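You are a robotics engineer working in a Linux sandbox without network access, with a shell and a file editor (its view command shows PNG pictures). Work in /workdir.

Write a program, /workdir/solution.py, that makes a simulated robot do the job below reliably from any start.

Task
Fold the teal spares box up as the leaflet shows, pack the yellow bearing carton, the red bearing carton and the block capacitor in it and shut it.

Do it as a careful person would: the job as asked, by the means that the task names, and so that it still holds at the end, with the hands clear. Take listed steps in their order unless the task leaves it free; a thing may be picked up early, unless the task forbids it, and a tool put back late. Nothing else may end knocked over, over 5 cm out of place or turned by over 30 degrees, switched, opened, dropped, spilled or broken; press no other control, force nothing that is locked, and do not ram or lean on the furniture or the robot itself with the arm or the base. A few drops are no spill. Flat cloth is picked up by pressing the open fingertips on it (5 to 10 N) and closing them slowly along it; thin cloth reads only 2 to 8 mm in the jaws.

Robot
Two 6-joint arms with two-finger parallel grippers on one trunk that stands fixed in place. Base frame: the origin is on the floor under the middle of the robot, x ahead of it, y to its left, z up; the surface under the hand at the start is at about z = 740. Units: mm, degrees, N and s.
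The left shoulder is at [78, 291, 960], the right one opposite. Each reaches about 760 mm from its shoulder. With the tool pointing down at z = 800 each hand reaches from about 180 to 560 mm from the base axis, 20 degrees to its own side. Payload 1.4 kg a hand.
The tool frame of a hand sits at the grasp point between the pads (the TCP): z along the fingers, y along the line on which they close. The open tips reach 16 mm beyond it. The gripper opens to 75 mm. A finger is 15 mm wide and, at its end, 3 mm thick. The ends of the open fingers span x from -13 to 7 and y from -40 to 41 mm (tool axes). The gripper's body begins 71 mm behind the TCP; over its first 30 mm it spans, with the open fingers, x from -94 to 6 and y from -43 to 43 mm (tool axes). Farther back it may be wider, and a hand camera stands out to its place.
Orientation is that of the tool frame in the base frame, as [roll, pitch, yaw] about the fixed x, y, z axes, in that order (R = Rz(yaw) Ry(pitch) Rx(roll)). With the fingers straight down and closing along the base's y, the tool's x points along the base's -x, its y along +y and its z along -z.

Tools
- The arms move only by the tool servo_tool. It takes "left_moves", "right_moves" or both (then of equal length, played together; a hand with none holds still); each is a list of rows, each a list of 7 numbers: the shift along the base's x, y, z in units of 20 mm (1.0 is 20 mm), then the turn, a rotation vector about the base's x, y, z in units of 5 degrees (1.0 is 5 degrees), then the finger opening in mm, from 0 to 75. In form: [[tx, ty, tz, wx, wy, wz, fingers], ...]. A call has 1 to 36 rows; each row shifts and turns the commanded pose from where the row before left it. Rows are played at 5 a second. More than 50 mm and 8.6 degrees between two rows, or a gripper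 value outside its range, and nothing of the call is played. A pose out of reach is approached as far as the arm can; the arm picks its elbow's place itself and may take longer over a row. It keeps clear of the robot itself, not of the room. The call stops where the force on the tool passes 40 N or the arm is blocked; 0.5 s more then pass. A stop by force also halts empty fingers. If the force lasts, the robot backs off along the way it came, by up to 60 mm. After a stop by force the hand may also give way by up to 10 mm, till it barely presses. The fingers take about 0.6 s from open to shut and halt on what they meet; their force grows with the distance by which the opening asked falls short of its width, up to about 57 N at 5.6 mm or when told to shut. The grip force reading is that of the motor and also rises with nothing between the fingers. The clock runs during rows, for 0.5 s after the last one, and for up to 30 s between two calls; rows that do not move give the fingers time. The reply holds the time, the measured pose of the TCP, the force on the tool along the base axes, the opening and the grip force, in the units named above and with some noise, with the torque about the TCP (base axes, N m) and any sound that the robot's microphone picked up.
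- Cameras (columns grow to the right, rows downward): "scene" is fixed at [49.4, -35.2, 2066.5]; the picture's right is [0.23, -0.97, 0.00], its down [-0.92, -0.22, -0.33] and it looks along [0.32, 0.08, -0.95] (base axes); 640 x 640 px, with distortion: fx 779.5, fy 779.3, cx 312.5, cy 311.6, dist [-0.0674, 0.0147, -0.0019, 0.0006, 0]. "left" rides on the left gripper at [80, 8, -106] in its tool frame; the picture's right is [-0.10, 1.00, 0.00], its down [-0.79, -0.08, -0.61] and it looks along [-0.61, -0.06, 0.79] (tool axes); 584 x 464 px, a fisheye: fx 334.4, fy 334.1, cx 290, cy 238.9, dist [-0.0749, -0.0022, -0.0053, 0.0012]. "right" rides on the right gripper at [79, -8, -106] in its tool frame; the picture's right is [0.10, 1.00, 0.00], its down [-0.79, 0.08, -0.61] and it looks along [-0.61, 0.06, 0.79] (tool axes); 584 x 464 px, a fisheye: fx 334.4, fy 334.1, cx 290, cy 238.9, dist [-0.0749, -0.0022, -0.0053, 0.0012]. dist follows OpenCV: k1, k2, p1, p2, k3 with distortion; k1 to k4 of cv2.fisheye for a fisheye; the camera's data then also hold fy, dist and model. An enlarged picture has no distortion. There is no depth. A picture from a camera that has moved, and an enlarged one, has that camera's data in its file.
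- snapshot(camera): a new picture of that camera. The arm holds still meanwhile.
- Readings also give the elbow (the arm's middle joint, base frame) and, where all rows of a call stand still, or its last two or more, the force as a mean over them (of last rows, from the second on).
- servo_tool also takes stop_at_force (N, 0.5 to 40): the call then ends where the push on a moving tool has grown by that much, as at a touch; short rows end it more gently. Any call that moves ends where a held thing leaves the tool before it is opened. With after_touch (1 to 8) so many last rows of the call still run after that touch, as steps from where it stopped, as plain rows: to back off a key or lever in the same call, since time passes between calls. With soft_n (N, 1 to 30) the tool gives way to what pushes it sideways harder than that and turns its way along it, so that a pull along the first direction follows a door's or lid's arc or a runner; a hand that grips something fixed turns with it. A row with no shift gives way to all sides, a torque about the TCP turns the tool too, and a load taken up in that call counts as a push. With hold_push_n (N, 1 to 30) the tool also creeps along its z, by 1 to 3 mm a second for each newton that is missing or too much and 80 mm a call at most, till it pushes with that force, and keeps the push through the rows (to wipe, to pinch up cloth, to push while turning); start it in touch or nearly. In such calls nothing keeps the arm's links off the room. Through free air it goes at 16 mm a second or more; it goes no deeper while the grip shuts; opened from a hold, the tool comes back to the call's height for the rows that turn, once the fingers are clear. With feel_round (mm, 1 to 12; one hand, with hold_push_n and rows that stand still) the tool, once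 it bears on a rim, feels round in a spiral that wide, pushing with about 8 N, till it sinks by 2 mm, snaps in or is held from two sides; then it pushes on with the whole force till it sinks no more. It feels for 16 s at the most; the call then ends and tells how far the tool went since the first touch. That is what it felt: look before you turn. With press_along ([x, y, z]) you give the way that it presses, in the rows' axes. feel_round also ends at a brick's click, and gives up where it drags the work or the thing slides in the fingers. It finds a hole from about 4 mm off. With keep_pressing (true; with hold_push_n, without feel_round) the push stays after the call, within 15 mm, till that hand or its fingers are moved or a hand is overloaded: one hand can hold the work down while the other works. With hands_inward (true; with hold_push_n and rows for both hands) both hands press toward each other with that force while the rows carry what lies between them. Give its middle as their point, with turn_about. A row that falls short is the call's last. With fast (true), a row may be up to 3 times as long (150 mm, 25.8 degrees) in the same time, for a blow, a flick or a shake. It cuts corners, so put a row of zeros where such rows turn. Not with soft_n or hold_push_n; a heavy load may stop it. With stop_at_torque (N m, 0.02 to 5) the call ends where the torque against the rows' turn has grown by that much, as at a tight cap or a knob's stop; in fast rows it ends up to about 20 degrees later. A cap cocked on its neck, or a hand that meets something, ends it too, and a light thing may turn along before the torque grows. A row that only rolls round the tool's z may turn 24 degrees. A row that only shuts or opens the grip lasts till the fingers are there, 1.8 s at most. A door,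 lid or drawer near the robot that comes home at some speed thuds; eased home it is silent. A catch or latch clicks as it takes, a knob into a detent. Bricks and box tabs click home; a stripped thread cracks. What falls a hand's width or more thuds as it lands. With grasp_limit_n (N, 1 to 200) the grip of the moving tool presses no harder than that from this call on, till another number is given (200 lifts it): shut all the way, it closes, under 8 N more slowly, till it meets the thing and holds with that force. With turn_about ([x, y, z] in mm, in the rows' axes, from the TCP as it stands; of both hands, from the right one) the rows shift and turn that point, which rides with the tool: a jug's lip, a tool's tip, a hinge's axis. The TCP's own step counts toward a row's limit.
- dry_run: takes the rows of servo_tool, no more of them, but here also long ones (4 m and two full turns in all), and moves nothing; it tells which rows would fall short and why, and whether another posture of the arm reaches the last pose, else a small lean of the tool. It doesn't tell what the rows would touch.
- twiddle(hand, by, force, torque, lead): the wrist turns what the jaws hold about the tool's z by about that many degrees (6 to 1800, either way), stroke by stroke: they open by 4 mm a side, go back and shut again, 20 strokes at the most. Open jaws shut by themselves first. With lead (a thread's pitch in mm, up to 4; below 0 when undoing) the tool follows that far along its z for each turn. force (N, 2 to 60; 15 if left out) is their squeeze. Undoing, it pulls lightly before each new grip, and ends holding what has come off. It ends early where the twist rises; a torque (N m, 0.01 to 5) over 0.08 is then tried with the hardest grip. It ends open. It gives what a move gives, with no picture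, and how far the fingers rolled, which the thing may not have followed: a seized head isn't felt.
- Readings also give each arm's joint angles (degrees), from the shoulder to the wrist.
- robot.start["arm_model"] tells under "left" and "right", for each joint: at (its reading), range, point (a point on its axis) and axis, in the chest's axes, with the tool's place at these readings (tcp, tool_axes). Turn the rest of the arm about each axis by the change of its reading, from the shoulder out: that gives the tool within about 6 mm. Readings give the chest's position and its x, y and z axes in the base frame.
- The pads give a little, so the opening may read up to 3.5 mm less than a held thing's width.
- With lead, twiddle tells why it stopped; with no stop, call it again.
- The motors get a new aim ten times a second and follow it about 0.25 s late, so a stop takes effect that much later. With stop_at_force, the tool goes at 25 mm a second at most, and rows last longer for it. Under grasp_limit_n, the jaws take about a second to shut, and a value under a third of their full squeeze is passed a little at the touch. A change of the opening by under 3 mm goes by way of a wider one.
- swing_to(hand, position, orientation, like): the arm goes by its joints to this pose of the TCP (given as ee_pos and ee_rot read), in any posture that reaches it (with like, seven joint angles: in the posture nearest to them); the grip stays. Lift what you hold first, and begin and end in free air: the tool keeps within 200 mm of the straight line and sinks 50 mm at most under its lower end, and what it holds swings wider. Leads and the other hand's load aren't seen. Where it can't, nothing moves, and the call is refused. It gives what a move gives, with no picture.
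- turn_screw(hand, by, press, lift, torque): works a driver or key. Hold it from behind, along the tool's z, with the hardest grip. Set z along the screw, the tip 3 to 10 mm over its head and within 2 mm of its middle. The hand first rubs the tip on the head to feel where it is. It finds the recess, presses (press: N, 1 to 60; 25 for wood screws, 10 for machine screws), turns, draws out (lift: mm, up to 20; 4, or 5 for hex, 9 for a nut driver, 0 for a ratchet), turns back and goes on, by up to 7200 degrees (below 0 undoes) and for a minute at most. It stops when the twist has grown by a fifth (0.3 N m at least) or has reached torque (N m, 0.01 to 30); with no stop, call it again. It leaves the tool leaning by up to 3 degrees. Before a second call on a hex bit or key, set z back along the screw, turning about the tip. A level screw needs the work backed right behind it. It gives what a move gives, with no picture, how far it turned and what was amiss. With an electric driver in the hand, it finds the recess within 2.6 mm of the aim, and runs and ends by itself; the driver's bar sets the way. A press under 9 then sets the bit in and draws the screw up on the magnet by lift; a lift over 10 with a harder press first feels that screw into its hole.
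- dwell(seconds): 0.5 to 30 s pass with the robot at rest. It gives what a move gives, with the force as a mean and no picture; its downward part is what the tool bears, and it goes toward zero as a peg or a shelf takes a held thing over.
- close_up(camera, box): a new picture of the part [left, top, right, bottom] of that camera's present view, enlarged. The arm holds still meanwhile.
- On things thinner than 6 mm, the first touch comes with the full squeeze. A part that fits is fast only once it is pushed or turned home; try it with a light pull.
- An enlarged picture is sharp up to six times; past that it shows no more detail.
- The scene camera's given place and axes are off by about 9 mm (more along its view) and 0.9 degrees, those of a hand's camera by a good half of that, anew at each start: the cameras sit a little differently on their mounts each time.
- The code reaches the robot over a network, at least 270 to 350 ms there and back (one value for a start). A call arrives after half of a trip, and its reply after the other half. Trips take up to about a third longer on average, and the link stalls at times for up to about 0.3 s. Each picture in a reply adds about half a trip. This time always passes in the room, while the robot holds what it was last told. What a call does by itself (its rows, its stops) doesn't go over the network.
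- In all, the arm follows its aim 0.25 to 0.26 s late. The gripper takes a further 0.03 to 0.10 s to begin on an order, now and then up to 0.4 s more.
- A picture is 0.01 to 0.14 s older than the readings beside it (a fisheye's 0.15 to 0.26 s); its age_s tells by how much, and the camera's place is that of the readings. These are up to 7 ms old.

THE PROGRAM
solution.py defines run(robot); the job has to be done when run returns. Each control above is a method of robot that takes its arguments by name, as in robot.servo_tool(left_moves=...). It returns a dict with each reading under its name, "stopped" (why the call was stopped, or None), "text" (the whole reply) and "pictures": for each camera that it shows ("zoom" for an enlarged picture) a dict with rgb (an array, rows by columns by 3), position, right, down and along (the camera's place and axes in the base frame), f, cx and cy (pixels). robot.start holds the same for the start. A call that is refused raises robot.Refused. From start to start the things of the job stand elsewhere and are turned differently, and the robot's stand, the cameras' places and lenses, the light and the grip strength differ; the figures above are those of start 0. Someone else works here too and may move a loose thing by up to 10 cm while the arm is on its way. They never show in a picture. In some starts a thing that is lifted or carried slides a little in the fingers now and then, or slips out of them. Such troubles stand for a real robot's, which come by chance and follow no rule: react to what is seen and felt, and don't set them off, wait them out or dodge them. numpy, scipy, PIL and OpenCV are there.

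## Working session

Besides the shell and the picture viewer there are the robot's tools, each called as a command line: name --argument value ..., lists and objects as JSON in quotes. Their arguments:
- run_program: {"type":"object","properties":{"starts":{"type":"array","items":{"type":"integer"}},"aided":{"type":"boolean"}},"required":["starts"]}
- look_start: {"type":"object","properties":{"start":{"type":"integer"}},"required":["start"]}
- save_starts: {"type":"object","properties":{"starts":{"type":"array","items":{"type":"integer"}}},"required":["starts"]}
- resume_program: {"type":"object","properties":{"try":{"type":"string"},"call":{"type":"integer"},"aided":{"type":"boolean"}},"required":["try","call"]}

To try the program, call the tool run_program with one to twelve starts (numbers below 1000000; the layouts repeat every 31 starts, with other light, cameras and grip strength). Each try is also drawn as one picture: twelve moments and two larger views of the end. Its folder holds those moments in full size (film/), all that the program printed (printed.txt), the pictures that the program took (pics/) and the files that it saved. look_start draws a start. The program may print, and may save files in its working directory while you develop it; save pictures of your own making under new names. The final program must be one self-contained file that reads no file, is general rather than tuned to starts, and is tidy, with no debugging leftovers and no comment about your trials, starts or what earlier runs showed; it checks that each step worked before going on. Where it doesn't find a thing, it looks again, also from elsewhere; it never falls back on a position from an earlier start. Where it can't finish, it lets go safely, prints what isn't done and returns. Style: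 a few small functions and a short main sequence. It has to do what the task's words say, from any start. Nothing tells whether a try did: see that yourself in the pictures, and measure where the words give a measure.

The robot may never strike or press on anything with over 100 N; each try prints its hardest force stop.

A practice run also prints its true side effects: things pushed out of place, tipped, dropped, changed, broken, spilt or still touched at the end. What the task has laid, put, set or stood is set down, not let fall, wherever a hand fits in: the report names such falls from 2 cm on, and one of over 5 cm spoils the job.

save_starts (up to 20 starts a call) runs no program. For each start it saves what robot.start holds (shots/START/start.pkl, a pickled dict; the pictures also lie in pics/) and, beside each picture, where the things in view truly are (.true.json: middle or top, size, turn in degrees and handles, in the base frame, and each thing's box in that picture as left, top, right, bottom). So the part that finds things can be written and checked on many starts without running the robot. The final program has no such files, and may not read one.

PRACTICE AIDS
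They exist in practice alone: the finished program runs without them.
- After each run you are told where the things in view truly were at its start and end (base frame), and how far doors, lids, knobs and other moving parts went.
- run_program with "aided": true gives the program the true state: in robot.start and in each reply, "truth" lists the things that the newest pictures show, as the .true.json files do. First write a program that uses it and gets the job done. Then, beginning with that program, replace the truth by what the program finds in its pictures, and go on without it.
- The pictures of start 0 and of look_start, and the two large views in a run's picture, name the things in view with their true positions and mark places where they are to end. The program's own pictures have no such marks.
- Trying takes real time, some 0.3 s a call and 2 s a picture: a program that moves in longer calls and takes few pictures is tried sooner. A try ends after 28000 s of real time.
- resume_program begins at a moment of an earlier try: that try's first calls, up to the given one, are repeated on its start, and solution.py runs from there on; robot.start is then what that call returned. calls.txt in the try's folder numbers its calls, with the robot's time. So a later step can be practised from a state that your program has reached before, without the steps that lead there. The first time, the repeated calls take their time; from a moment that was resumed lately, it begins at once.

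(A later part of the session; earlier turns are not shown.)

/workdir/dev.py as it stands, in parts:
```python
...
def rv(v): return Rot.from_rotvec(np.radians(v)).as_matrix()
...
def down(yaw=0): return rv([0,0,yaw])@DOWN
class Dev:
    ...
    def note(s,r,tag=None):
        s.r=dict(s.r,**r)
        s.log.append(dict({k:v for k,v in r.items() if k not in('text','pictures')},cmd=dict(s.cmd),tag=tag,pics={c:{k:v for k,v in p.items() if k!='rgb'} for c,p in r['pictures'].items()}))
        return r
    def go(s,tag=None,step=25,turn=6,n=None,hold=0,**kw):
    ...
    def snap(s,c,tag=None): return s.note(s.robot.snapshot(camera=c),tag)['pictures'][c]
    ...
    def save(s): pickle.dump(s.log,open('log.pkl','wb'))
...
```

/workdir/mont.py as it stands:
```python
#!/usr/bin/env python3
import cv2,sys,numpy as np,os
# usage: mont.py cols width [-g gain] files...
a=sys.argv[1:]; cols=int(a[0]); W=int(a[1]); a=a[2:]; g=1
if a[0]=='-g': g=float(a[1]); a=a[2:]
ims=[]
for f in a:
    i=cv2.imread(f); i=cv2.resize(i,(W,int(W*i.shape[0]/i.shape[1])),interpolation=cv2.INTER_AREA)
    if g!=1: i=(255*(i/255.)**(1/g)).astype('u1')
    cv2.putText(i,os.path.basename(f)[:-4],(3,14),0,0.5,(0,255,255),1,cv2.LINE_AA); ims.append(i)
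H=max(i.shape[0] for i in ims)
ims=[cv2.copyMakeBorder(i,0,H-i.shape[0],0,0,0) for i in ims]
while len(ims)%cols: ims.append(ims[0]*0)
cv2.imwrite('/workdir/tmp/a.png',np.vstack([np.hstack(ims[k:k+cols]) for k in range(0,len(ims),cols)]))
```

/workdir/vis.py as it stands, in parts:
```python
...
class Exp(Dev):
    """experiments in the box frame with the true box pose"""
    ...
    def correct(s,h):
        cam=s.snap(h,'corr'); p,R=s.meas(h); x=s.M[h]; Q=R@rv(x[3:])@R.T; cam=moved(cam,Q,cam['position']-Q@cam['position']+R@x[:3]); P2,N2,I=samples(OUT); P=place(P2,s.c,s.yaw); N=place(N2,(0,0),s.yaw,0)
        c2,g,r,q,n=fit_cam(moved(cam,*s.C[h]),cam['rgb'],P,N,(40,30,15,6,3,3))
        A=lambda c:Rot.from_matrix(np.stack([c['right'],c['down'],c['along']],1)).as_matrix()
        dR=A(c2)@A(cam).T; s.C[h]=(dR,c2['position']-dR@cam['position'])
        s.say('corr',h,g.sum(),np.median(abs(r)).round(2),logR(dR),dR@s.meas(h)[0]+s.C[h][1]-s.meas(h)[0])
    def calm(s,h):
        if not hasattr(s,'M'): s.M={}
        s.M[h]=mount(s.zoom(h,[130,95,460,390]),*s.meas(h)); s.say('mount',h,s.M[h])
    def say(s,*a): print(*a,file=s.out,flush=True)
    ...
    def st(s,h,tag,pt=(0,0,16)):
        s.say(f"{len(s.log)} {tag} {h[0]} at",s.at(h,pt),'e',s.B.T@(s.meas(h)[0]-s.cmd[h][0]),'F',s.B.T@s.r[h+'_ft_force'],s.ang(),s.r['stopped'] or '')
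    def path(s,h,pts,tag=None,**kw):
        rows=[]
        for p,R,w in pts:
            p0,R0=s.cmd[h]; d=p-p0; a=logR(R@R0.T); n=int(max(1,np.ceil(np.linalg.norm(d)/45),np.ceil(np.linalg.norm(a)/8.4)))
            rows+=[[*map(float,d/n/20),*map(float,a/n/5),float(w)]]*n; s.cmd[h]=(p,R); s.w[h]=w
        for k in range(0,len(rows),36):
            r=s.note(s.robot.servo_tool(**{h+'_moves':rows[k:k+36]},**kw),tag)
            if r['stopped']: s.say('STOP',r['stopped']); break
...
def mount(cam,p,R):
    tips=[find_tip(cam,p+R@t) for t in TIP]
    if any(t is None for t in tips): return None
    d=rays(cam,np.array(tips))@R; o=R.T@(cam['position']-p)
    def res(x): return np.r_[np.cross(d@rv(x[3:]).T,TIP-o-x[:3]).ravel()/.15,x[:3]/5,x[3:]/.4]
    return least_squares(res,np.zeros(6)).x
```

```bash
cd /workdir; R=$(ls -d runs/* | tail -1); cat $R/out.txt; ./mont.py 4 450 -g 1.3 $(ls $R/pics/*.png | tail -4)
```

```text
mount left [-17.1  -2.4  17.5   0.   -0.1  -0. ]
corr left 161 0.1 [ 1.5 -1.6 -0.5] [-0.8  1.3 -2.7]
mount right [-4.1 -0.8  7.   0.2  0.  -0.3]
corr right 211 0.08 [-0.2  2.6 -1.5] [-0.6 -0.8  1.7]
6 above l at [ 0.5 30.3 15. ] e [0.5 0.3 3. ] F [ 3.2 -1.2  2.1] box [ 0.5 -0.4  1. ] y-0 t0  
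6 above r at [   1.5 -134.5   14.3] e [1.4 0.6 2.3] F [0.8 0.5 0.7] box [ 0.5 -0.4  1. ] y-0 t0  
7 z3 l at [ 0.7 30.1  6.5] e [0.7 0.2 3.5] F [ 1.5 -0.1  1.6] box [ 0.5 -0.4  1. ] y-0 t0  
8 z0 l at [ 0.7 30.5  4.5] e [0.7 0.5 4.5] F [-0.5  0.   2.3] box [ 0.5 -0.4  1. ] y-0 t0  
9 z-3 l at [ 0.3 30.   4.6] e [0.4 0.2 7.6] F [-0.1  0.9  2.2] box [ 0.5 -0.4  1. ] y-0 t0  
10 z-6 l at [ 0.6 30.6  4.1] e [ 0.7  0.8 10.1] F [-10.9   3.9   4.9] box [ 0.5 -0.4  1. ] y-0 t0  
11 z-9 l at [ 0.2 29.7  4.1] e [ 0.5  0.1 13.1] F [-6.   2.2  5.1] box [ 0.5 -0.4  1. ] y-0 t0  
12 z3 r at [   0.5 -135.     4.8] e [0.5 0.1 1.8] F [-1.   0.   1.2] box [ 0.5 -0.4  1. ] y-0 t0  
13 z0 r at [   1.  -134.4    2.7] e [1.  0.6 2.7] F [-0.9 -0.3  1.6] box [ 0.5 -0.4  1. ] y-0 t0  
14 z-3 r at [   1.  -134.4    2.6] e [0.9 0.6 5.6] F [-0.8 -0.8  3.4] box [ 0.5 -0.4  1. ] y-0 t0  
15 z-5 r at [   1.1 -134.5    2.3] e [0.9 0.5 7.3] F [-3.1 -2.   4.5] box [ 0.5 -0.4  1. ] y-0 t0  
16 -128,-3 r at [   1.  -133.1    2.5] e [ 1.1 -5.1  5.4] F [-5.5 -4.6  5.4] box [ 0.5 -0.4  1. ] y-0 t0  
17 -124,-3 r at [   0.8 -133.     2.8] e [ 1.2 -8.7  5.6] F [ 0.4 -4.6  4. ] box [ 0.5 -0.4  1. ] y-0 t0  
18 -120,-3 r at [   1.1 -130.8    2.3] e [  1.5 -10.2   5.1] F [-1.6 -5.3  6.2] box [ 0.5 -0.4  1. ] y-0 t0  
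19 -116,-3 r at [   1.  -129.9    2.3] e [  1.7 -13.3   5. ] F [-4.1 -6.9  7.7] box [ 0.5 -0.4  1. ] y-0 t0  
21 -116,3 r at [  -2.9 -123.2    3.5] e [-2.4 -6.6  0. ] F [-2.7 -1.3  0.8] box [ 0.5 -0.4  1. ] y-0 t0  
23 -116,8 r at [  -2.8 -123.     3.8] e [-2.1 -6.4 -4.6] F [ 1.3 -0.6 -0.8] box [ 0.5 -0.4  1. ] y-0 t0  
25 -115,13 r at [  -1.4 -120.6    8.1] e [-0.8 -5.1 -5.2] F [ 0.3 -1.  -2.7] box [ 0.5 -0.4  1. ] y-0 t0  
26 -110,18 r at [  -1.6 -112.2   13.7] e [-1.3 -1.9 -4.5] F [-0.9 -0.3 -1.5] box [ 0.5 -0.4  1. ] y-0 t0  
27 -100,20 r at [  -2.4 -102.1   16.3] e [-2.1 -1.9 -3.9] F [-0.7 -1.2 -0.6] box [ 0.5 -0.4  1. ] y-0 t0  
29 back r at [   0.1 -134.7   16.8] e [ 0.3  0.5 -3.3] F [ 5.8  2.5 -2.1] box [ 0.5 -0.4  1. ] y-0 t0  
```

View /workdir/tmp/a.png

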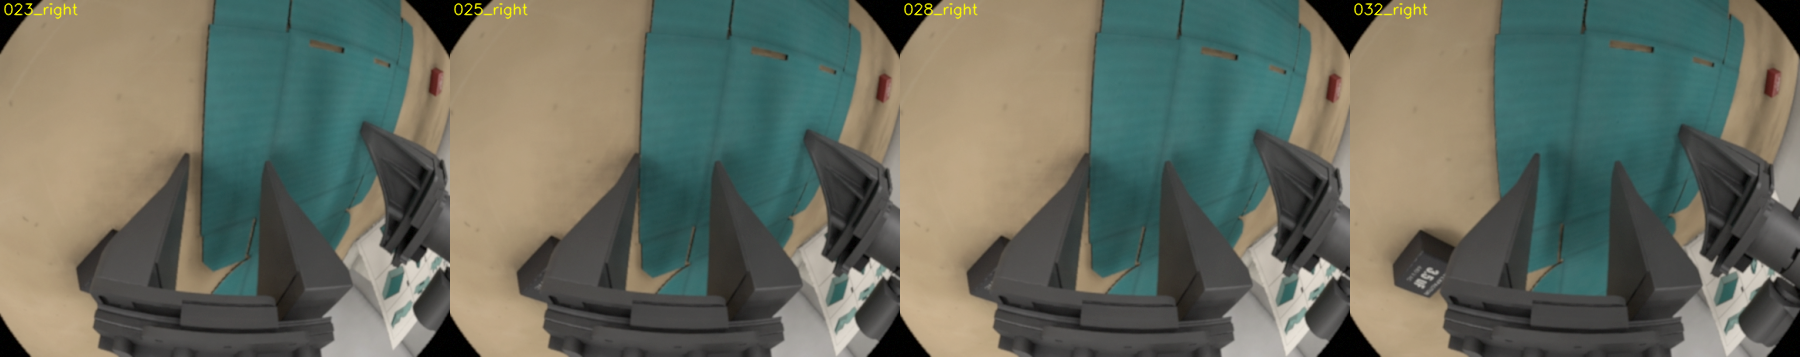

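```bash
cd /workdir; cat > solution.py <<'E'
import sys,time; sys.path.insert(0,'/workdir')
from vis import *
def run(robot):
    c,yaw=pickle.load(open('/workdir/tmp/boxposes.pkl','rb'))[13]
    D=Exp(robot,c,yaw); T=D.tgt; L,Rr='left','right'
    RL=rv([-20,0,0])@down(0); RR=rv([20,0,0])@down(0); pt=(-1,-20,16)
    D.go(left=T(L,(0,30,70),RL,75),right=T(Rr,(0,-140,60),RR,75,pt),hold=2,step=40)
    for h in(L,Rr): D.calm(h); D.correct(h)
    D.go(left=T(L,(0,30,5),RL,0)); D.go(left=T(L,(0,30,-35),RL,0),step=10); D.st(L,'hold')
    for tilt,over,zz in[(15,25,-2),(30,25,-2),(15,40,-3),(50,30,-2)]:
        RR=rv([tilt,0,0])@down(0); w=60; pt=(-1,-30,16)
        D.path(Rr,[T(Rr,(0,-135,15),RR,w,pt),T(Rr,(0,-129,6),RR,w,pt),T(Rr,(0,-128,zz),RR,w,pt)]); D.st(Rr,f'tilt{tilt} down',pt)
        D.go(right=T(Rr,(0,-124+over,zz),RR,w,pt),step=5); D.st(Rr,f'push{over}',pt)
        for z in(4,9,14):
            D.go(right=T(Rr,(0,-124+over,z),RR,w,pt),step=2); D.st(Rr,f'z{z}',pt)
        D.snap(Rr)
        D.path(Rr,[T(Rr,(0,-140,14),RR,w,pt)]); D.st(Rr,'back',pt); D.st(L,'hold')
    D.save()
E
```

```text
(no output)
```

run_program --starts '[13]' --aided true

```text
start 13: the program ran to its end; ended at 49 s after 35 calls; force stops 0; side effects: spares box is still touched; picture: runs/010_start13/film.png
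truly, at the start (base frame, mm): teal spares box middle [425.0, -50.0, 741.0], turned -100.0 degrees; bearing carton middle [650.0, 260.0, 748.0], turned -152.0 degrees; teal spares box inside top [426.0, -50.0, 743.0], turned -100.0 degrees; bearing carton middle [395.0, 227.0, 748.0], turned -174.0 degrees; block capacitor middle [459.0, -247.0, 750.0], turned -63.0 degrees; teal spares box right front ear middle [311.0, -132.0, 741.0], turned to -0.0 degrees (shut 90.0, open 0.0); teal spares box right side middle [407.0, -149.0, 741.0], turned to -0.0 degrees (shut 90.0, open 0.0); teal spares box front wall middle [330.0, -33.0, 741.0], turned to -0.0 degrees (shut 90.0, open 0.0); teal spares box wall top middle [303.0, -28.0, 741.0], turned to -0.0 degrees (shut 90.0, open 0.0); teal spares box inner wall middle [277.0, -24.0, 741.0], turned to 0.0 degrees (shut 90.0, open 0.0); teal spares box left front ear middle [346.0, 66.0, 741.0], turned to -0.0 degrees (shut 90.0, open 0.0); teal spares box right back ear middle [501.0, -165.0, 741.0], turned to 0.0 degrees (shut 90.0, open 0.0); teal spares box left side middle [442.0, 50.0, 741.0], turned to -0.0 degrees (shut 90.0, open 0.0); teal spares box back wall middle [519.0, -66.0, 741.0], turned to -0.0 degrees (shut 90.0, open 0.0); teal spares box left back ear middle [536.0, 33.0, 741.0], turned to 0.0 degrees (shut 90.0, open 0.0); teal spares box right lid wing middle [595.0, -171.0, 741.0], turned to 0.0 degrees (shut 90.0, open 0.0)
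truly, at the end (base frame, mm): teal spares box middle [427.0, -50.0, 741.0], turned -100.0 degrees; bearing carton middle [650.0, 260.0, 748.0], turned -152.0 degrees; teal spares box inside top [429.0, -50.0, 743.0], turned -100.0 degrees; bearing carton middle [395.0, 227.0, 748.0], turned -174.0 degrees; block capacitor middle [458.0, -247.0, 750.0], turned -63.0 degrees; teal spares box right side middle [410.0, -149.0, 742.0], turned to 1.3 degrees (shut 90.0, open 0.0); teal spares box left side middle [445.0, 49.0, 742.0], turned to 0.1 degrees (shut 90.0, open 0.0); teal spares box back wall middle [522.0, -66.0, 741.0], turned to 0.0 degrees (shut 90.0, open 0.0); teal spares box front wall middle [333.0, -34.0, 742.0], turned to 0.1 degrees (shut 90.0, open 0.0); teal spares box right front ear middle [314.0, -132.0, 742.0], turned to -0.0 degrees (shut 90.0, open 0.0); teal spares box right back ear middle [504.0, -165.0, 742.0], turned to 0.1 degrees (shut 90.0, open 0.0); teal spares box left back ear middle [538.0, 33.0, 742.0], turned to 0.0 degrees (shut 90.0, open 0.0); teal spares box left front ear middle [349.0, 66.0, 742.0], turned to -0.0 degrees (shut 90.0, open 0.0); teal spares box wall top middle [306.0, -29.0, 742.0], turned to -0.0 degrees (shut 90.0, open 0.0); teal spares box inner wall middle [279.0, -24.0, 742.0], turned to -0.0 degrees (shut 90.0, open 0.0); teal spares box lid middle [611.0, -82.0, 742.0], turned to -0.0 degrees (shut 90.0, open 0.0)
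truly, parts that move: teal spares box right front ear turns from 90 (shut) to 0 (open) degrees: -0 at the start, -0 to -0 on the way, -0 at the end; teal spares box right side turns from 90 (shut) to 0 (open) degrees: -0 at the start, -0 to 3.5 on the way, 1.3 at the end; teal spares box front wall turns from 90 (shut) to 0 (open) degrees: -0 at the start, -0 to 0.1 on the way, 0.1 at the end; teal spares box wall top turns from 90 (shut) to 0 (open) degrees: -0 at the start, -0 to -0 on the way, -0 at the end; teal spares box inner wall turns from 90 (shut) to 0 (open) degrees: 0 at the start, 0 to 0 on the way, -0 at the end; teal spares box left front ear turns from 90 (shut) to 0 (open) degrees: -0 at the start, -0 to -0 on the way, -0 at the end; teal spares box right back ear turns from 90 (shut) to 0 (open) degrees: 0 at the start, 0 to 0.1 on the way, 0.1 at the end; teal spares box left side turns from 90 (shut) to 0 (open) degrees: -0 at the start, -0 to 0.1 on the way, 0.1 at the end
```

```bash
cd /workdir; R=$(ls -d runs/* | tail -1); cat $R/out.txt; ./mont.py 4 450 -g 1.3 $(ls $R/pics/*.png | tail -4)
```

```text
mount left [-17.2  -2.3  17.4   0.   -0.1  -0.1]
corr left 161 0.11 [ 1.6 -1.6 -0.6] [-1.1  1.1 -2.7]
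mount right [-4.  -0.6  6.7  0.2  0.  -0.3]
corr right 204 0.09 [-0.4  2.3 -1.5] [-0.6 -1.5  1.1]
7 hold l at [ 0.8 26.4  2.5] e [ 1.8 -2.  37.3] F [-5.9  3.8 11.8] box [ 1.6 -1.2  1. ] y-0 t0  
8 tilt15 down r at [  -1.9 -129.2    1.6] e [-1.8 -1.4  3.6] F [-2.8 -1.7  1.7] box [ 1.6 -1.2  1. ] y-0 t0  
9 push25 r at [  -1.7 -122.4    1.3] e [ -0.9 -21.7   1. ] F [-1.6 -6.1  3.8] box [ 1.6 -1.2  1. ] y-0 t0  
10 z4 r at [  -1.6 -122.3    1.8] e [ -0.6 -21.6  -4.5] F [-0.4 -5.3 -0.2] box [ 1.6 -1.2  1. ] y-0 t0  
11 z9 r at [  -1.6 -122.5    2.6] e [ -0.4 -21.8  -8.7] F [ 1.7 -3.9 -2.4] box [ 1.6 -1.2  1. ] y-0 t0  
12 z14 r at [  -8.6 -110.9    7.2] e [ -7.6 -11.1  -8.3] F [ 0.6 -0.4 -1.7] box [ 1.6 -1.2  1. ] y-0 t0 rs=1  
14 back r at [   0.7 -140.3   13.4] e [ 0.8 -0.1 -0.7] F [2.3 0.9 0.6] box [ 1.6 -1.2  1. ] y-0 t0 rs=1  
14 hold l at [ 0.8 26.2  2.5] e [ 1.8 -2.1 37.3] F [-11.6   7.4  12.8] box [ 1.6 -1.2  1. ] y-0 t0 rs=1  
15 tilt30 down r at [   1.9 -128.3    2.1] e [ 1.5 -0.3  4.2] F [-1.1 -3.   4.7] box [ 1.8 -2.2  1. ] y-0 t0 rs=1  
16 push25 r at [   2.  -123.2    1.9] e [  3.1 -22.2   2.5] F [-3.  -8.3  6.5] box [ 1.8 -2.2  1. ] y-0 t0  
17 z4 r at [   2.1 -123.1    2.5] e [  3.3 -21.8  -3.1] F [ 1.1 -6.9  3.9] box [ 1.8 -2.2  1. ] y-0 t0  
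18 z9 r at [   2.  -123.3    3. ] e [  3.4 -22.   -7.6] F [ 4.7 -5.8 -1.8] box [ 1.8 -2.2  1. ] y-0 t0  
19 z14 r at [   2.  -123.3    3.1] e [  3.2 -21.6 -12.8] F [-1.6 -7.6 -1.5] box [ 1.8 -2.2  1. ] y-0 t0  
21 back r at [   2.9 -141.6   13. ] e [ 2.8 -1.3 -1.1] F [2.1 0.6 0.2] box [ 1.8 -2.2  1. ] y-0 t0 rs=1  
21 hold l at [ 1.  26.2  2.5] e [ 2.  -2.1 37.3] F [-11.    8.1  12.9] box [ 1.8 -2.2  1. ] y-0 t0 rs=1  
22 tilt15 down r at [  -0.9 -128.6    1.3] e [-1.  -0.7  4.3] F [-1.3 -2.7  4.3] box [ 1.8 -2.2  1. ] y-0 t0 rs=1  
23 push40 r at [  -2.  -121.2    1. ] e [ -0.8 -34.4   0.1] F [-3.1 -9.1  4.7] box [ 1.8 -2.2  1. ] y-0 t0  
24 z4 r at [  -1.7 -121.     1.4] e [ -0.3 -34.1  -6.5] F [ 1.3 -6.9  0.9] box [ 1.8 -2.2  1. ] y-0 t0  
25 z9 r at [  -1.6 -120.8    1.9] e [ -0.1 -33.9 -11. ] F [ 4.1 -5.7 -1. ] box [ 1.8 -2.2  1. ] y-0 t0  
26 z14 r at [  -1.6 -120.9    4.4] e [ -0.  -34.  -13.5] F [ 2.5 -5.7 -2.1] box [ 1.8 -2.2  1. ] y-0 t0 rs=4  
28 back r at [  -2.  -139.6   14.1] e [-2.   0.6 -0.2] F [ 4.2  3.  -0.9] box [ 1.8 -2.2  1. ] y-0 t0  
28 hold l at [ 1.2 26.1  2.6] e [ 2.2 -2.1 37.4] F [-4.1  4.8 13.2] box [ 1.8 -2.2  1. ] y-0 t0  
29 tilt50 down r at [   0.5 -128.1    3. ] e [ 0.3 -0.2  5. ] F [-1.2 -0.8  1.8] box [ 1.8 -2.2  1. ] y-0 t0  
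30 push30 r at [   1.7 -122.6    2.6] e [  3.9 -26.6   3.9] F [ -1.3 -15.7   9.8] box [ 2.5 -0.1  1. ] y-0 t0  
31 z4 r at [   2.  -122.3    3.2] e [  4.1 -25.6  -1.7] F [  2.5 -13.4   6.7] box [ 2.5 -0.1  1. ] y-0 t0  
32 z9 r at [   2.1 -122.3    3.6] e [  4.2 -25.3  -6.4] F [  3.3 -11.9   3.6] box [ 2.5 -0.1  1. ] y-0 t0  
33 z14 r at [   2.  -122.4    4. ] e [  4.2 -24.9 -11.1] F [  4. -11.   1.] box [ 2.5 -0.1  1. ] y-0 t0  
35 back r at [  -4.6 -138.6   12.5] e [-4.3  1.6 -1.7] F [-2.3 -0.4 -0.4] box [ 2.5 -0.1  1. ] y-0 t0 rs=1  
35 hold l at [ 2.4 27.6  2.8] e [ 3.4 -0.6 37.5] F [-4.3  4.5 11.6] box [ 2.5 -0.1  1. ] y-0 t0 rs=1  
```

```bash
cd /workdir
cat >> vis.py <<'E'
import os,re
def variant():
    return int(re.search(r'start(\d+)',os.getcwd()).group(1))//31
def toolR(d,tilt,cam):
    """fingers close along d (box frame), top leans toward +d by tilt, camera side toward cam"""
    d=np.array([d[0],d[1],0.]); x=np.cross(d,[0,0,1]); x*=np.sign(x[:2]@np.array(cam,float)); z=np.array([0,0,-1.])
    return rv(np.cross([0,0,1],d)*tilt)@np.stack([x,np.cross(z,x),z],1)
E
cat > solution.py <<'E'
import sys,time; sys.path.insert(0,'/workdir')
from vis import *
def run(robot):
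    c,yaw=pickle.load(open('/workdir/tmp/boxposes.pkl','rb'))[13]
    D=Exp(robot,c,yaw); T=D.tgt; L,Rr='left','right'; V=variant(); t0=time.time()
    H,d,Lp,tilt,w,cam=[((0,-76.5),(0,-1),48,30,40,(-1,0)),((0,-76.5),(0,-1),48,12,0,(-1,0)),((-68.2,-101),(-1,0),59.5,12,0,(0,-1)),((-126.5,0),(-1,0),46.5,12,0,(0,-1))][V]
    RR=toolR(d,tilt,cam); sg=np.sign(RR[:2,1]@d); pt=(0,sg*w/2 if w else -sg*3,16)
    P=lambda s,z:(H[0]+d[0]*s,H[1]+d[1]*s,z)
    hp=(20,40); RL=rv([-25,0,0])@down(0)
    D.go(left=T(L,(*hp,70),RL,75),right=T(Rr,P(Lp+10,60),RR,75,pt),hold=2,step=40,turn=8)
    for h in(L,Rr): D.calm(h); D.correct(h)
    D.go(left=T(L,(*hp,5),RL,0),right=T(Rr,P(Lp+8,12),RR,w,pt)); D.go(left=T(L,(*hp,-55),RL,0),right=T(Rr,P(Lp+4,-2),RR,w,pt),step=15); D.st(L,'hold'); D.st(Rr,'down',pt)
    o=45 if V!=2 else 30
    D.go(right=T(Rr,P(Lp-o,-3),RR,w,pt),step=12); D.st(Rr,'push',pt)
    for z in(12,18,24,30,36):
        D.go(right=T(Rr,P(Lp-o,z),RR,w,pt),step=5); D.st(Rr,f'z{z}',pt)
    D.snap(Rr)
    back=T(Rr,P(Lp,32),RR,w,pt)
    D.path(Rr,[back]); D.st(Rr,'back',pt)
    for s,z in[(-10,34),(-25,30),(-45,22),(-60,8)]:
        D.path(Rr,[T(Rr,P(0,34),RR,w,pt),T(Rr,P(s/2,34),RR,w,pt),T(Rr,P(s,z),RR,w,pt)]); D.st(Rr,f's{s}',pt)
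        if s==-45: D.snap(Rr)
        D.path(Rr,[T(Rr,P(s/2,38),RR,w,pt),T(Rr,P(20,36),RR,w,pt),back]); D.st(Rr,'back',pt)
    D.note(robot.dwell(seconds=5)); D.st(Rr,'dwell',pt); D.say(time.time()-t0)
    D.save()
E
```

```text
(no output)
```

run_program --starts '[13,44,75,106]' --aided true

```text
start 13: the program ran to its end; ended at 38 s after 25 calls; force stops 0; side effects: spares box is still touched; picture: runs/011_start13/film.png
truly, at the start (base frame, mm): teal spares box middle [425.0, -50.0, 741.0], turned -100.0 degrees; bearing carton middle [650.0, 260.0, 748.0], turned -152.0 degrees; teal spares box inside top [426.0, -50.0, 743.0], turned -100.0 degrees; bearing carton middle [395.0, 227.0, 748.0], turned -174.0 degrees; block capacitor middle [459.0, -247.0, 750.0], turned -63.0 degrees; teal spares box right front ear middle [311.0, -132.0, 741.0], turned to -0.0 degrees (shut 90.0, open 0.0); teal spares box right side middle [407.0, -149.0, 741.0], turned to -0.0 degrees (shut 90.0, open 0.0); teal spares box front wall middle [330.0, -33.0, 741.0], turned to -0.0 degrees (shut 90.0, open 0.0); teal spares box wall top middle [303.0, -28.0, 741.0], turned to -0.0 degrees (shut 90.0, open 0.0); teal spares box inner wall middle [277.0, -24.0, 741.0], turned to 0.0 degrees (shut 90.0, open 0.0); teal spares box left front ear middle [346.0, 66.0, 741.0], turned to -0.0 degrees (shut 90.0, open 0.0); teal spares box right back ear middle [501.0, -165.0, 741.0], turned to 0.0 degrees (shut 90.0, open 0.0); teal spares box left side middle [442.0, 50.0, 741.0], turned to -0.0 degrees (shut 90.0, open 0.0); teal spares box back wall middle [519.0, -66.0, 741.0], turned to -0.0 degrees (shut 90.0, open 0.0); teal spares box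 left back ear middle [536.0, 33.0, 741.0], turned to 0.0 degrees (shut 90.0, open 0.0); teal spares box right lid wing middle [595.0, -171.0, 741.0], turned to 0.0 degrees (shut 90.0, open 0.0)
truly, at the end (base frame, mm): teal spares box middle [429.0, -56.0, 741.0], turned -100.0 degrees; bearing carton middle [650.0, 260.0, 748.0], turned -152.0 degrees; teal spares box inside top [431.0, -57.0, 743.0], turned -100.0 degrees; bearing carton middle [395.0, 227.0, 748.0], turned -174.0 degrees; block capacitor middle [459.0, -247.0, 750.0], turned -63.0 degrees; teal spares box right side middle [411.0, -155.0, 742.0], turned to 0.6 degrees (shut 90.0, open 0.0); teal spares box left side middle [447.0, 43.0, 742.0], turned to 0.2 degrees (shut 90.0, open 0.0); teal spares box back wall middle [523.0, -74.0, 741.0], turned to 0.1 degrees (shut 90.0, open 0.0); teal spares box left back ear middle [541.0, 25.0, 742.0], turned to 0.3 degrees (shut 90.0, open 0.0); teal spares box right back ear middle [504.0, -172.0, 742.0], turned to 0.1 degrees (shut 90.0, open 0.0); teal spares box right front ear middle [315.0, -138.0, 742.0], turned to -0.0 degrees (shut 90.0, open 0.0); teal spares box front wall middle [335.0, -39.0, 742.0], turned to 0.3 degrees (shut 90.0, open 0.0); teal spares box left front ear middle [351.0, 60.0, 742.0], turned to -0.0 degrees (shut 90.0, open 0.0); teal spares box wall top middle [308.0, -34.0, 742.0], turned to -0.0 degrees (shut 90.0, open 0.0); teal spares box lid middle [612.0, -90.0, 742.0], turned to -0.1 degrees (shut 90.0, open 0.0); teal spares box left lid wing middle [631.0, -2.0, 742.0], turned to 0.0 degrees (shut 90.0, open 0.0)
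truly, parts that move: teal spares box right front ear turns from 90 (shut) to 0 (open) degrees: -0 at the start, -0 to -0 on the way, -0 at the end; teal spares box right side turns from 90 (shut) to 0 (open) degrees: -0 at the start, -0 to 0.7 on the way, 0.6 at the end; teal spares box front wall turns from 90 (shut) to 0 (open) degrees: -0 at the start, -0 to 0.3 on the way, 0.3 at the end; teal spares box wall top turns from 90 (shut) to 0 (open) degrees: -0 at the start, -0 to -0 on the way, -0 at the end; teal spares box inner wall turns from 90 (shut) to 0 (open) degrees: 0 at the start, 0 to 0 on the way, -0 at the end; teal spares box left front ear turns from 90 (shut) to 0 (open) degrees: -0 at the start, -0 to -0 on the way, -0 at the end; teal spares box right back ear turns from 90 (shut) to 0 (open) degrees: 0 at the start, 0 to 0.2 on the way, 0.1 at the end; teal spares box left side turns from 90 (shut) to 0 (open) degrees: -0 at the start, -0 to 0.2 on the way, 0.2 at the end

start 44: the program ran to its end; ended at 39 s after 25 calls; force stops 0; side effects: spares box is still touched; picture: runs/011_start44/film.png
truly, at the start (base frame, mm): teal spares box middle [425.0, -49.0, 741.0], turned -100.0 degrees; bearing carton middle [650.0, 261.0, 748.0], turned -152.0 degrees; teal spares box inside top [426.0, -50.0, 743.0], turned -100.0 degrees; bearing carton middle [395.0, 227.0, 748.0], turned -174.0 degrees; block capacitor middle [459.0, -247.0, 750.0], turned -63.0 degrees; teal spares box right front ear middle [311.0, -132.0, 741.0], turned to -0.0 degrees (shut 90.0, open 0.0); teal spares box front wall middle [330.0, -33.0, 741.0], turned to -0.0 degrees (shut 90.0, open 0.0); teal spares box wall top middle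 [303.0, -28.0, 741.0], turned to -0.0 degrees (shut 90.0, open 0.0); teal spares box inner wall middle [277.0, -24.0, 741.0], turned to 0.0 degrees (shut 90.0, open 0.0); teal spares box right side middle [407.0, -149.0, 741.0], turned to -0.0 degrees (shut 90.0, open 0.0); teal spares box left front ear middle [346.0, 66.0, 741.0], turned to -0.0 degrees (shut 90.0, open 0.0); teal spares box left side middle [442.0, 50.0, 741.0], turned to -0.0 degrees (shut 90.0, open 0.0); teal spares box right back ear middle [501.0, -165.0, 741.0], turned to 0.0 degrees (shut 90.0, open 0.0); teal spares box back wall middle [519.0, -66.0, 741.0], turned to -0.0 degrees (shut 90.0, open 0.0); teal spares box left back ear middle [536.0, 33.0, 741.0], turned to 0.0 degrees (shut 90.0, open 0.0); teal spares box right lid wing middle [596.0, -171.0, 741.0], turned to 0.0 degrees (shut 90.0, open 0.0)
truly, at the end (base frame, mm): teal spares box middle [431.0, -61.0, 741.0], turned -101.0 degrees; bearing carton middle [650.0, 261.0, 748.0], turned -152.0 degrees; teal spares box inside top [432.0, -61.0, 743.0], turned -101.0 degrees; bearing carton middle [395.0, 227.0, 748.0], turned -174.0 degrees; block capacitor middle [459.0, -247.0, 750.0], turned -63.0 degrees; teal spares box right side middle [412.0, -160.0, 742.0], turned to 0.0 degrees (shut 90.0, open 0.0); teal spares box left side middle [449.0, 38.0, 742.0], turned to 0.2 degrees (shut 90.0, open 0.0); teal spares box back wall middle [525.0, -79.0, 741.0], turned to 0.1 degrees (shut 90.0, open 0.0); teal spares box left back ear middle [543.0, 20.0, 742.0], turned to 0.2 degrees (shut 90.0, open 0.0); teal spares box right front ear middle [316.0, -141.0, 742.0], turned to 0.0 degrees (shut 90.0, open 0.0);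 teal spares box right back ear middle [505.0, -177.0, 742.0], turned to 0.1 degrees (shut 90.0, open 0.0); teal spares box front wall middle [337.0, -43.0, 742.0], turned to 0.3 degrees (shut 90.0, open 0.0); teal spares box left front ear middle [354.0, 56.0, 742.0], turned to -0.0 degrees (shut 90.0, open 0.0); teal spares box wall top middle [310.0, -38.0, 742.0], turned to -0.0 degrees (shut 90.0, open 0.0); teal spares box lid middle [614.0, -96.0, 742.0], turned to -0.1 degrees (shut 90.0, open 0.0); teal spares box left lid wing middle [633.0, -8.0, 742.0], turned to 0.0 degrees (shut 90.0, open 0.0)
truly, parts that move: teal spares box right front ear turns from 90 (shut) to 0 (open) degrees: -0 at the start, -0 to -0 on the way, 0 at the end; teal spares box front wall turns from 90 (shut) to 0 (open) degrees: -0 at the start, -0 to 0.3 on the way, 0.3 at the end; teal spares box wall top turns from 90 (shut) to 0 (open) degrees: -0 at the start, -0 to -0 on the way, -0 at the end; teal spares box inner wall turns from 90 (shut) to 0 (open) degrees: 0 at the start, 0 to 0 on the way, -0 at the end; teal spares box right side turns from 90 (shut) to 0 (open) degrees: -0 at the start, -0 to 11.6 on the way, 0 at the end; teal spares box left front ear turns from 90 (shut) to 0 (open) degrees: -0 at the start, -0 to -0 on the way, -0 at the end; teal spares box left side turns from 90 (shut) to 0 (open) degrees: -0 at the start, -0 to 0.2 on the way, 0.2 at the end; teal spares box right back ear turns from 90 (shut) to 0 (open) degrees: 0 at the start, 0 to 0.1 on the way, 0.1 at the end

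start 75: the program ran to its end; ended at 39 s after 25 calls; force stops 0; side effects: spares box is still touched; picture: runs/011_start75/film.png
truly, at the start (base frame, mm): teal spares box middle [425.0, -50.0, 741.0], turned -100.0 degrees; bearing carton middle [650.0, 260.0, 748.0], turned -152.0 degrees; teal spares box inside top [426.0, -50.0, 743.0], turned -100.0 degrees; bearing carton middle [395.0, 227.0, 748.0], turned -174.0 degrees; block capacitor middle [459.0, -247.0, 750.0], turned -63.0 degrees; teal spares box right front ear middle [311.0, -132.0, 741.0], turned to -0.0 degrees (shut 90.0, open 0.0); teal spares box front wall middle [330.0, -33.0, 741.0], turned to -0.0 degrees (shut 90.0, open 0.0); teal spares box wall top middle [303.0, -28.0, 741.0], turned to -0.0 degrees (shut 90.0, open 0.0); teal spares box inner wall middle [277.0, -24.0, 741.0], turned to 0.0 degrees (shut 90.0, open 0.0); teal spares box right side middle [407.0, -149.0, 741.0], turned to -0.0 degrees (shut 90.0, open 0.0); teal spares box left front ear middle [346.0, 66.0, 741.0], turned to -0.0 degrees (shut 90.0, open 0.0); teal spares box left side middle [442.0, 50.0, 741.0], turned to -0.0 degrees (shut 90.0, open 0.0); teal spares box right back ear middle [501.0, -165.0, 741.0], turned to 0.0 degrees (shut 90.0, open 0.0); teal spares box back wall middle [519.0, -66.0, 741.0], turned to -0.0 degrees (shut 90.0, open 0.0); teal spares box left back ear middle [536.0, 33.0, 741.0], turned to 0.0 degrees (shut 90.0, open 0.0); teal spares box right lid wing middle [595.0, -171.0, 741.0], turned to 0.0 degrees (shut 90.0, open 0.0)
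truly, at the end (base frame, mm): teal spares box middle [433.0, -62.0, 741.0], turned -98.0 degrees; bearing carton middle [650.0, 260.0, 748.0], turned -152.0 degrees; teal spares box inside top [434.0, -62.0, 743.0], turned -98.0 degrees; block capacitor middle [459.0, -247.0, 750.0], turned -63.0 degrees; teal spares box left side middle [447.0, 38.0, 742.0], turned to 0.2 degrees (shut 90.0, open 0.0); teal spares box right front ear middle [321.0, -147.0, 742.0], turned to 0.0 degrees (shut 90.0, open 0.0); teal spares box back wall middle [527.0, -76.0, 741.0], turned to 0.1 degrees (shut 90.0, open 0.0); teal spares box inner wall middle [284.0, -40.0, 742.0], turned to 0.0 degrees (shut 90.0, open 0.0); teal spares box left back ear middle [542.0, 24.0, 742.0], turned to 0.2 degrees (shut 90.0, open 0.0); teal spares box wall top middle [311.0, -44.0, 742.0], turned to 0.0 degrees (shut 90.0, open 0.0); teal spares box front wall middle [338.0, -48.0, 742.0], turned to 0.2 degrees (shut 90.0, open 0.0); teal spares box left front ear middle [351.0, 52.0, 742.0], turned to -0.0 degrees (shut 90.0, open 0.0); teal spares box right side middle [418.0, -161.0, 742.0], turned to 0.2 degrees (shut 90.0, open 0.0); teal spares box right back ear middle [512.0, -175.0, 742.0], turned to 0.2 degrees (shut 90.0, open 0.0); teal spares box lid middle [617.0, -89.0, 742.0], turned to -0.1 degrees (shut 90.0, open 0.0); teal spares box left lid wing middle [633.0, -1.0, 741.0], turned to 0.0 degrees (shut 90.0, open 0.0)
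truly, parts that move: teal spares box right front ear turns from 90 (shut) to 0 (open) degrees: -0 at the start, -0 to -0 on the way, 0 at the end; teal spares box front wall turns from 90 (shut) to 0 (open) degrees: -0 at the start, -0 to 0.2 on the way, 0.2 at the end; teal spares box wall top turns from 90 (shut) to 0 (open) degrees: -0 at the start, -0 to -0 on the way, 0 at the end; teal spares box inner wall turns from 90 (shut) to 0 (open) degrees: 0 at the start, 0 to 0 on the way, 0 at the end; teal spares box right side turns from 90 (shut) to 0 (open) degrees: -0 at the start, -0 to 0.2 on the way, 0.2 at the end; teal spares box left front ear turns from 90 (shut) to 0 (open) degrees: -0 at the start, -0 to -0 on the way, -0 at the end; teal spares box left side turns from 90 (shut) to 0 (open) degrees: -0 at the start, -0 to 0.2 on the way, 0.2 at the end; teal spares box right back ear turns from 90 (shut) to 0 (open) degrees: 0 at the start, 0 to 0.2 on the way, 0.2 at the end

start 106: the program crashed; ended at 6 s after 5 calls; force stops 0; side effects: none; picture: runs/011_start106/film.png
truly, at the start (base frame, mm): teal spares box middle [425.0, -50.0, 741.0], turned -100.0 degrees; bearing carton middle [650.0, 260.0, 748.0], turned -152.0 degrees; teal spares box inside top [426.0, -50.0, 743.0], turned -100.0 degrees; bearing carton middle [395.0, 227.0, 748.0], turned -174.0 degrees; block capacitor middle [459.0, -247.0, 750.0], turned -63.0 degrees; teal spares box right front ear middle [311.0, -132.0, 741.0], turned to -0.0 degrees (shut 90.0, open 0.0); teal spares box front wall middle [330.0, -33.0, 741.0], turned to -0.0 degrees (shut 90.0, open 0.0); teal spares box wall top middle [303.0, -28.0, 741.0], turned to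 -0.0 degrees (shut 90.0, open 0.0); teal spares box inner wall middle [277.0, -24.0, 741.0], turned to 0.0 degrees (shut 90.0, open 0.0); teal spares box left front ear middle [346.0, 66.0, 741.0], turned to -0.0 degrees (shut 90.0, open 0.0); teal spares box right side middle [407.0, -149.0, 741.0], turned to -0.0 degrees (shut 90.0, open 0.0); teal spares box left side middle [442.0, 50.0, 741.0], turned to -0.0 degrees (shut 90.0, open 0.0); teal spares box right back ear middle [501.0, -165.0, 741.0], turned to 0.0 degrees (shut 90.0, open 0.0); teal spares box back wall middle [519.0, -66.0, 741.0], turned to -0.0 degrees (shut 90.0, open 0.0); teal spares box left back ear middle [536.0, 33.0, 741.0], turned to 0.0 degrees (shut 90.0, open 0.0); teal spares box lid middle [608.0, -82.0, 741.0], turned to 0.0 degrees (shut 90.0, open 0.0)
truly, at the end (base frame, mm): teal spares box middle [425.0, -50.0, 741.0], turned -100.0 degrees; bearing carton middle [650.0, 260.0, 748.0], turned -152.0 degrees; teal spares box inside top [426.0, -50.0, 743.0], turned -100.0 degrees; bearing carton middle [395.0, 227.0, 748.0], turned -174.0 degrees; block capacitor middle [459.0, -247.0, 750.0], turned -63.0 degrees; teal spares box inner wall middle [277.0, -24.0, 741.0], turned to 0.0 degrees (shut 90.0, open 0.0); teal spares box wall top middle [303.0, -28.0, 741.0], turned to -0.0 degrees (shut 90.0, open 0.0); teal spares box left side middle [442.0, 50.0, 741.0], turned to -0.0 degrees (shut 90.0, open 0.0); teal spares box front wall middle [330.0, -33.0, 741.0], turned to -0.0 degrees (shut 90.0, open 0.0); teal spares box back wall middle [519.0, -66.0, 741.0], turned to -0.0 degrees (shut 90.0, open 0.0); teal spares box left back ear middle [536.0, 33.0, 741.0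], turned to 0.0 degrees (shut 90.0, open 0.0); teal spares box right front ear middle [311.0, -132.0, 741.0], turned to -0.0 degrees (shut 90.0, open 0.0); teal spares box left front ear middle [346.0, 66.0, 741.0], turned to -0.0 degrees (shut 90.0, open 0.0); teal spares box right side middle [407.0, -149.0, 741.0], turned to -0.0 degrees (shut 90.0, open 0.0); teal spares box right back ear middle [501.0, -165.0, 741.0], turned to 0.0 degrees (shut 90.0, open 0.0); teal spares box lid middle [608.0, -82.0, 741.0], turned to 0.0 degrees (shut 90.0, open 0.0)
truly, parts that move: teal spares box right front ear turns from 90 (shut) to 0 (open) degrees: -0 at the start, -0 to -0 on the way, -0 at the end; teal spares box front wall turns from 90 (shut) to 0 (open) degrees: -0 at the start, -0 to -0 on the way, -0 at the end; teal spares box wall top turns from 90 (shut) to 0 (open) degrees: -0 at the start, -0 to -0 on the way, -0 at the end; teal spares box inner wall turns from 90 (shut) to 0 (open) degrees: 0 at the start, 0 to 0 on the way, 0 at the end; teal spares box left front ear turns from 90 (shut) to 0 (open) degrees: -0 at the start, -0 to -0 on the way, -0 at the end; teal spares box right side turns from 90 (shut) to 0 (open) degrees: -0 at the start, -0 to -0 on the way, -0 at the end; teal spares box left side turns from 90 (shut) to 0 (open) degrees: -0 at the start, -0 to -0 on the way, -0 at the end; teal spares box right back ear turns from 90 (shut) to 0 (open) degrees: 0 at the start, 0 to 0 on the way, 0 at the end
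Traceback (most recent call last):
  File "solution.py", line 11, in run
    for h in(L,Rr): D.calm(h); D.correct(h)
                               ~~~~~~~~~^^^
  File "/workdir/vis.py", line 56, in correct
    cam=s.snap(h,'corr'); p,R=s.meas(h); x=s.M[h]; Q=R@rv(x[3:])@R.T; cam=moved(cam,Q,cam['position']-Q@cam['position']+R@x[:3]); P2,N2,I=samples(OUT); P=place(P2,s.c,s.yaw); N=place(N2,(0,0),s.yaw,0)
                                                          ~^^^^
TypeError: 'NoneType' object is not subscriptable
```

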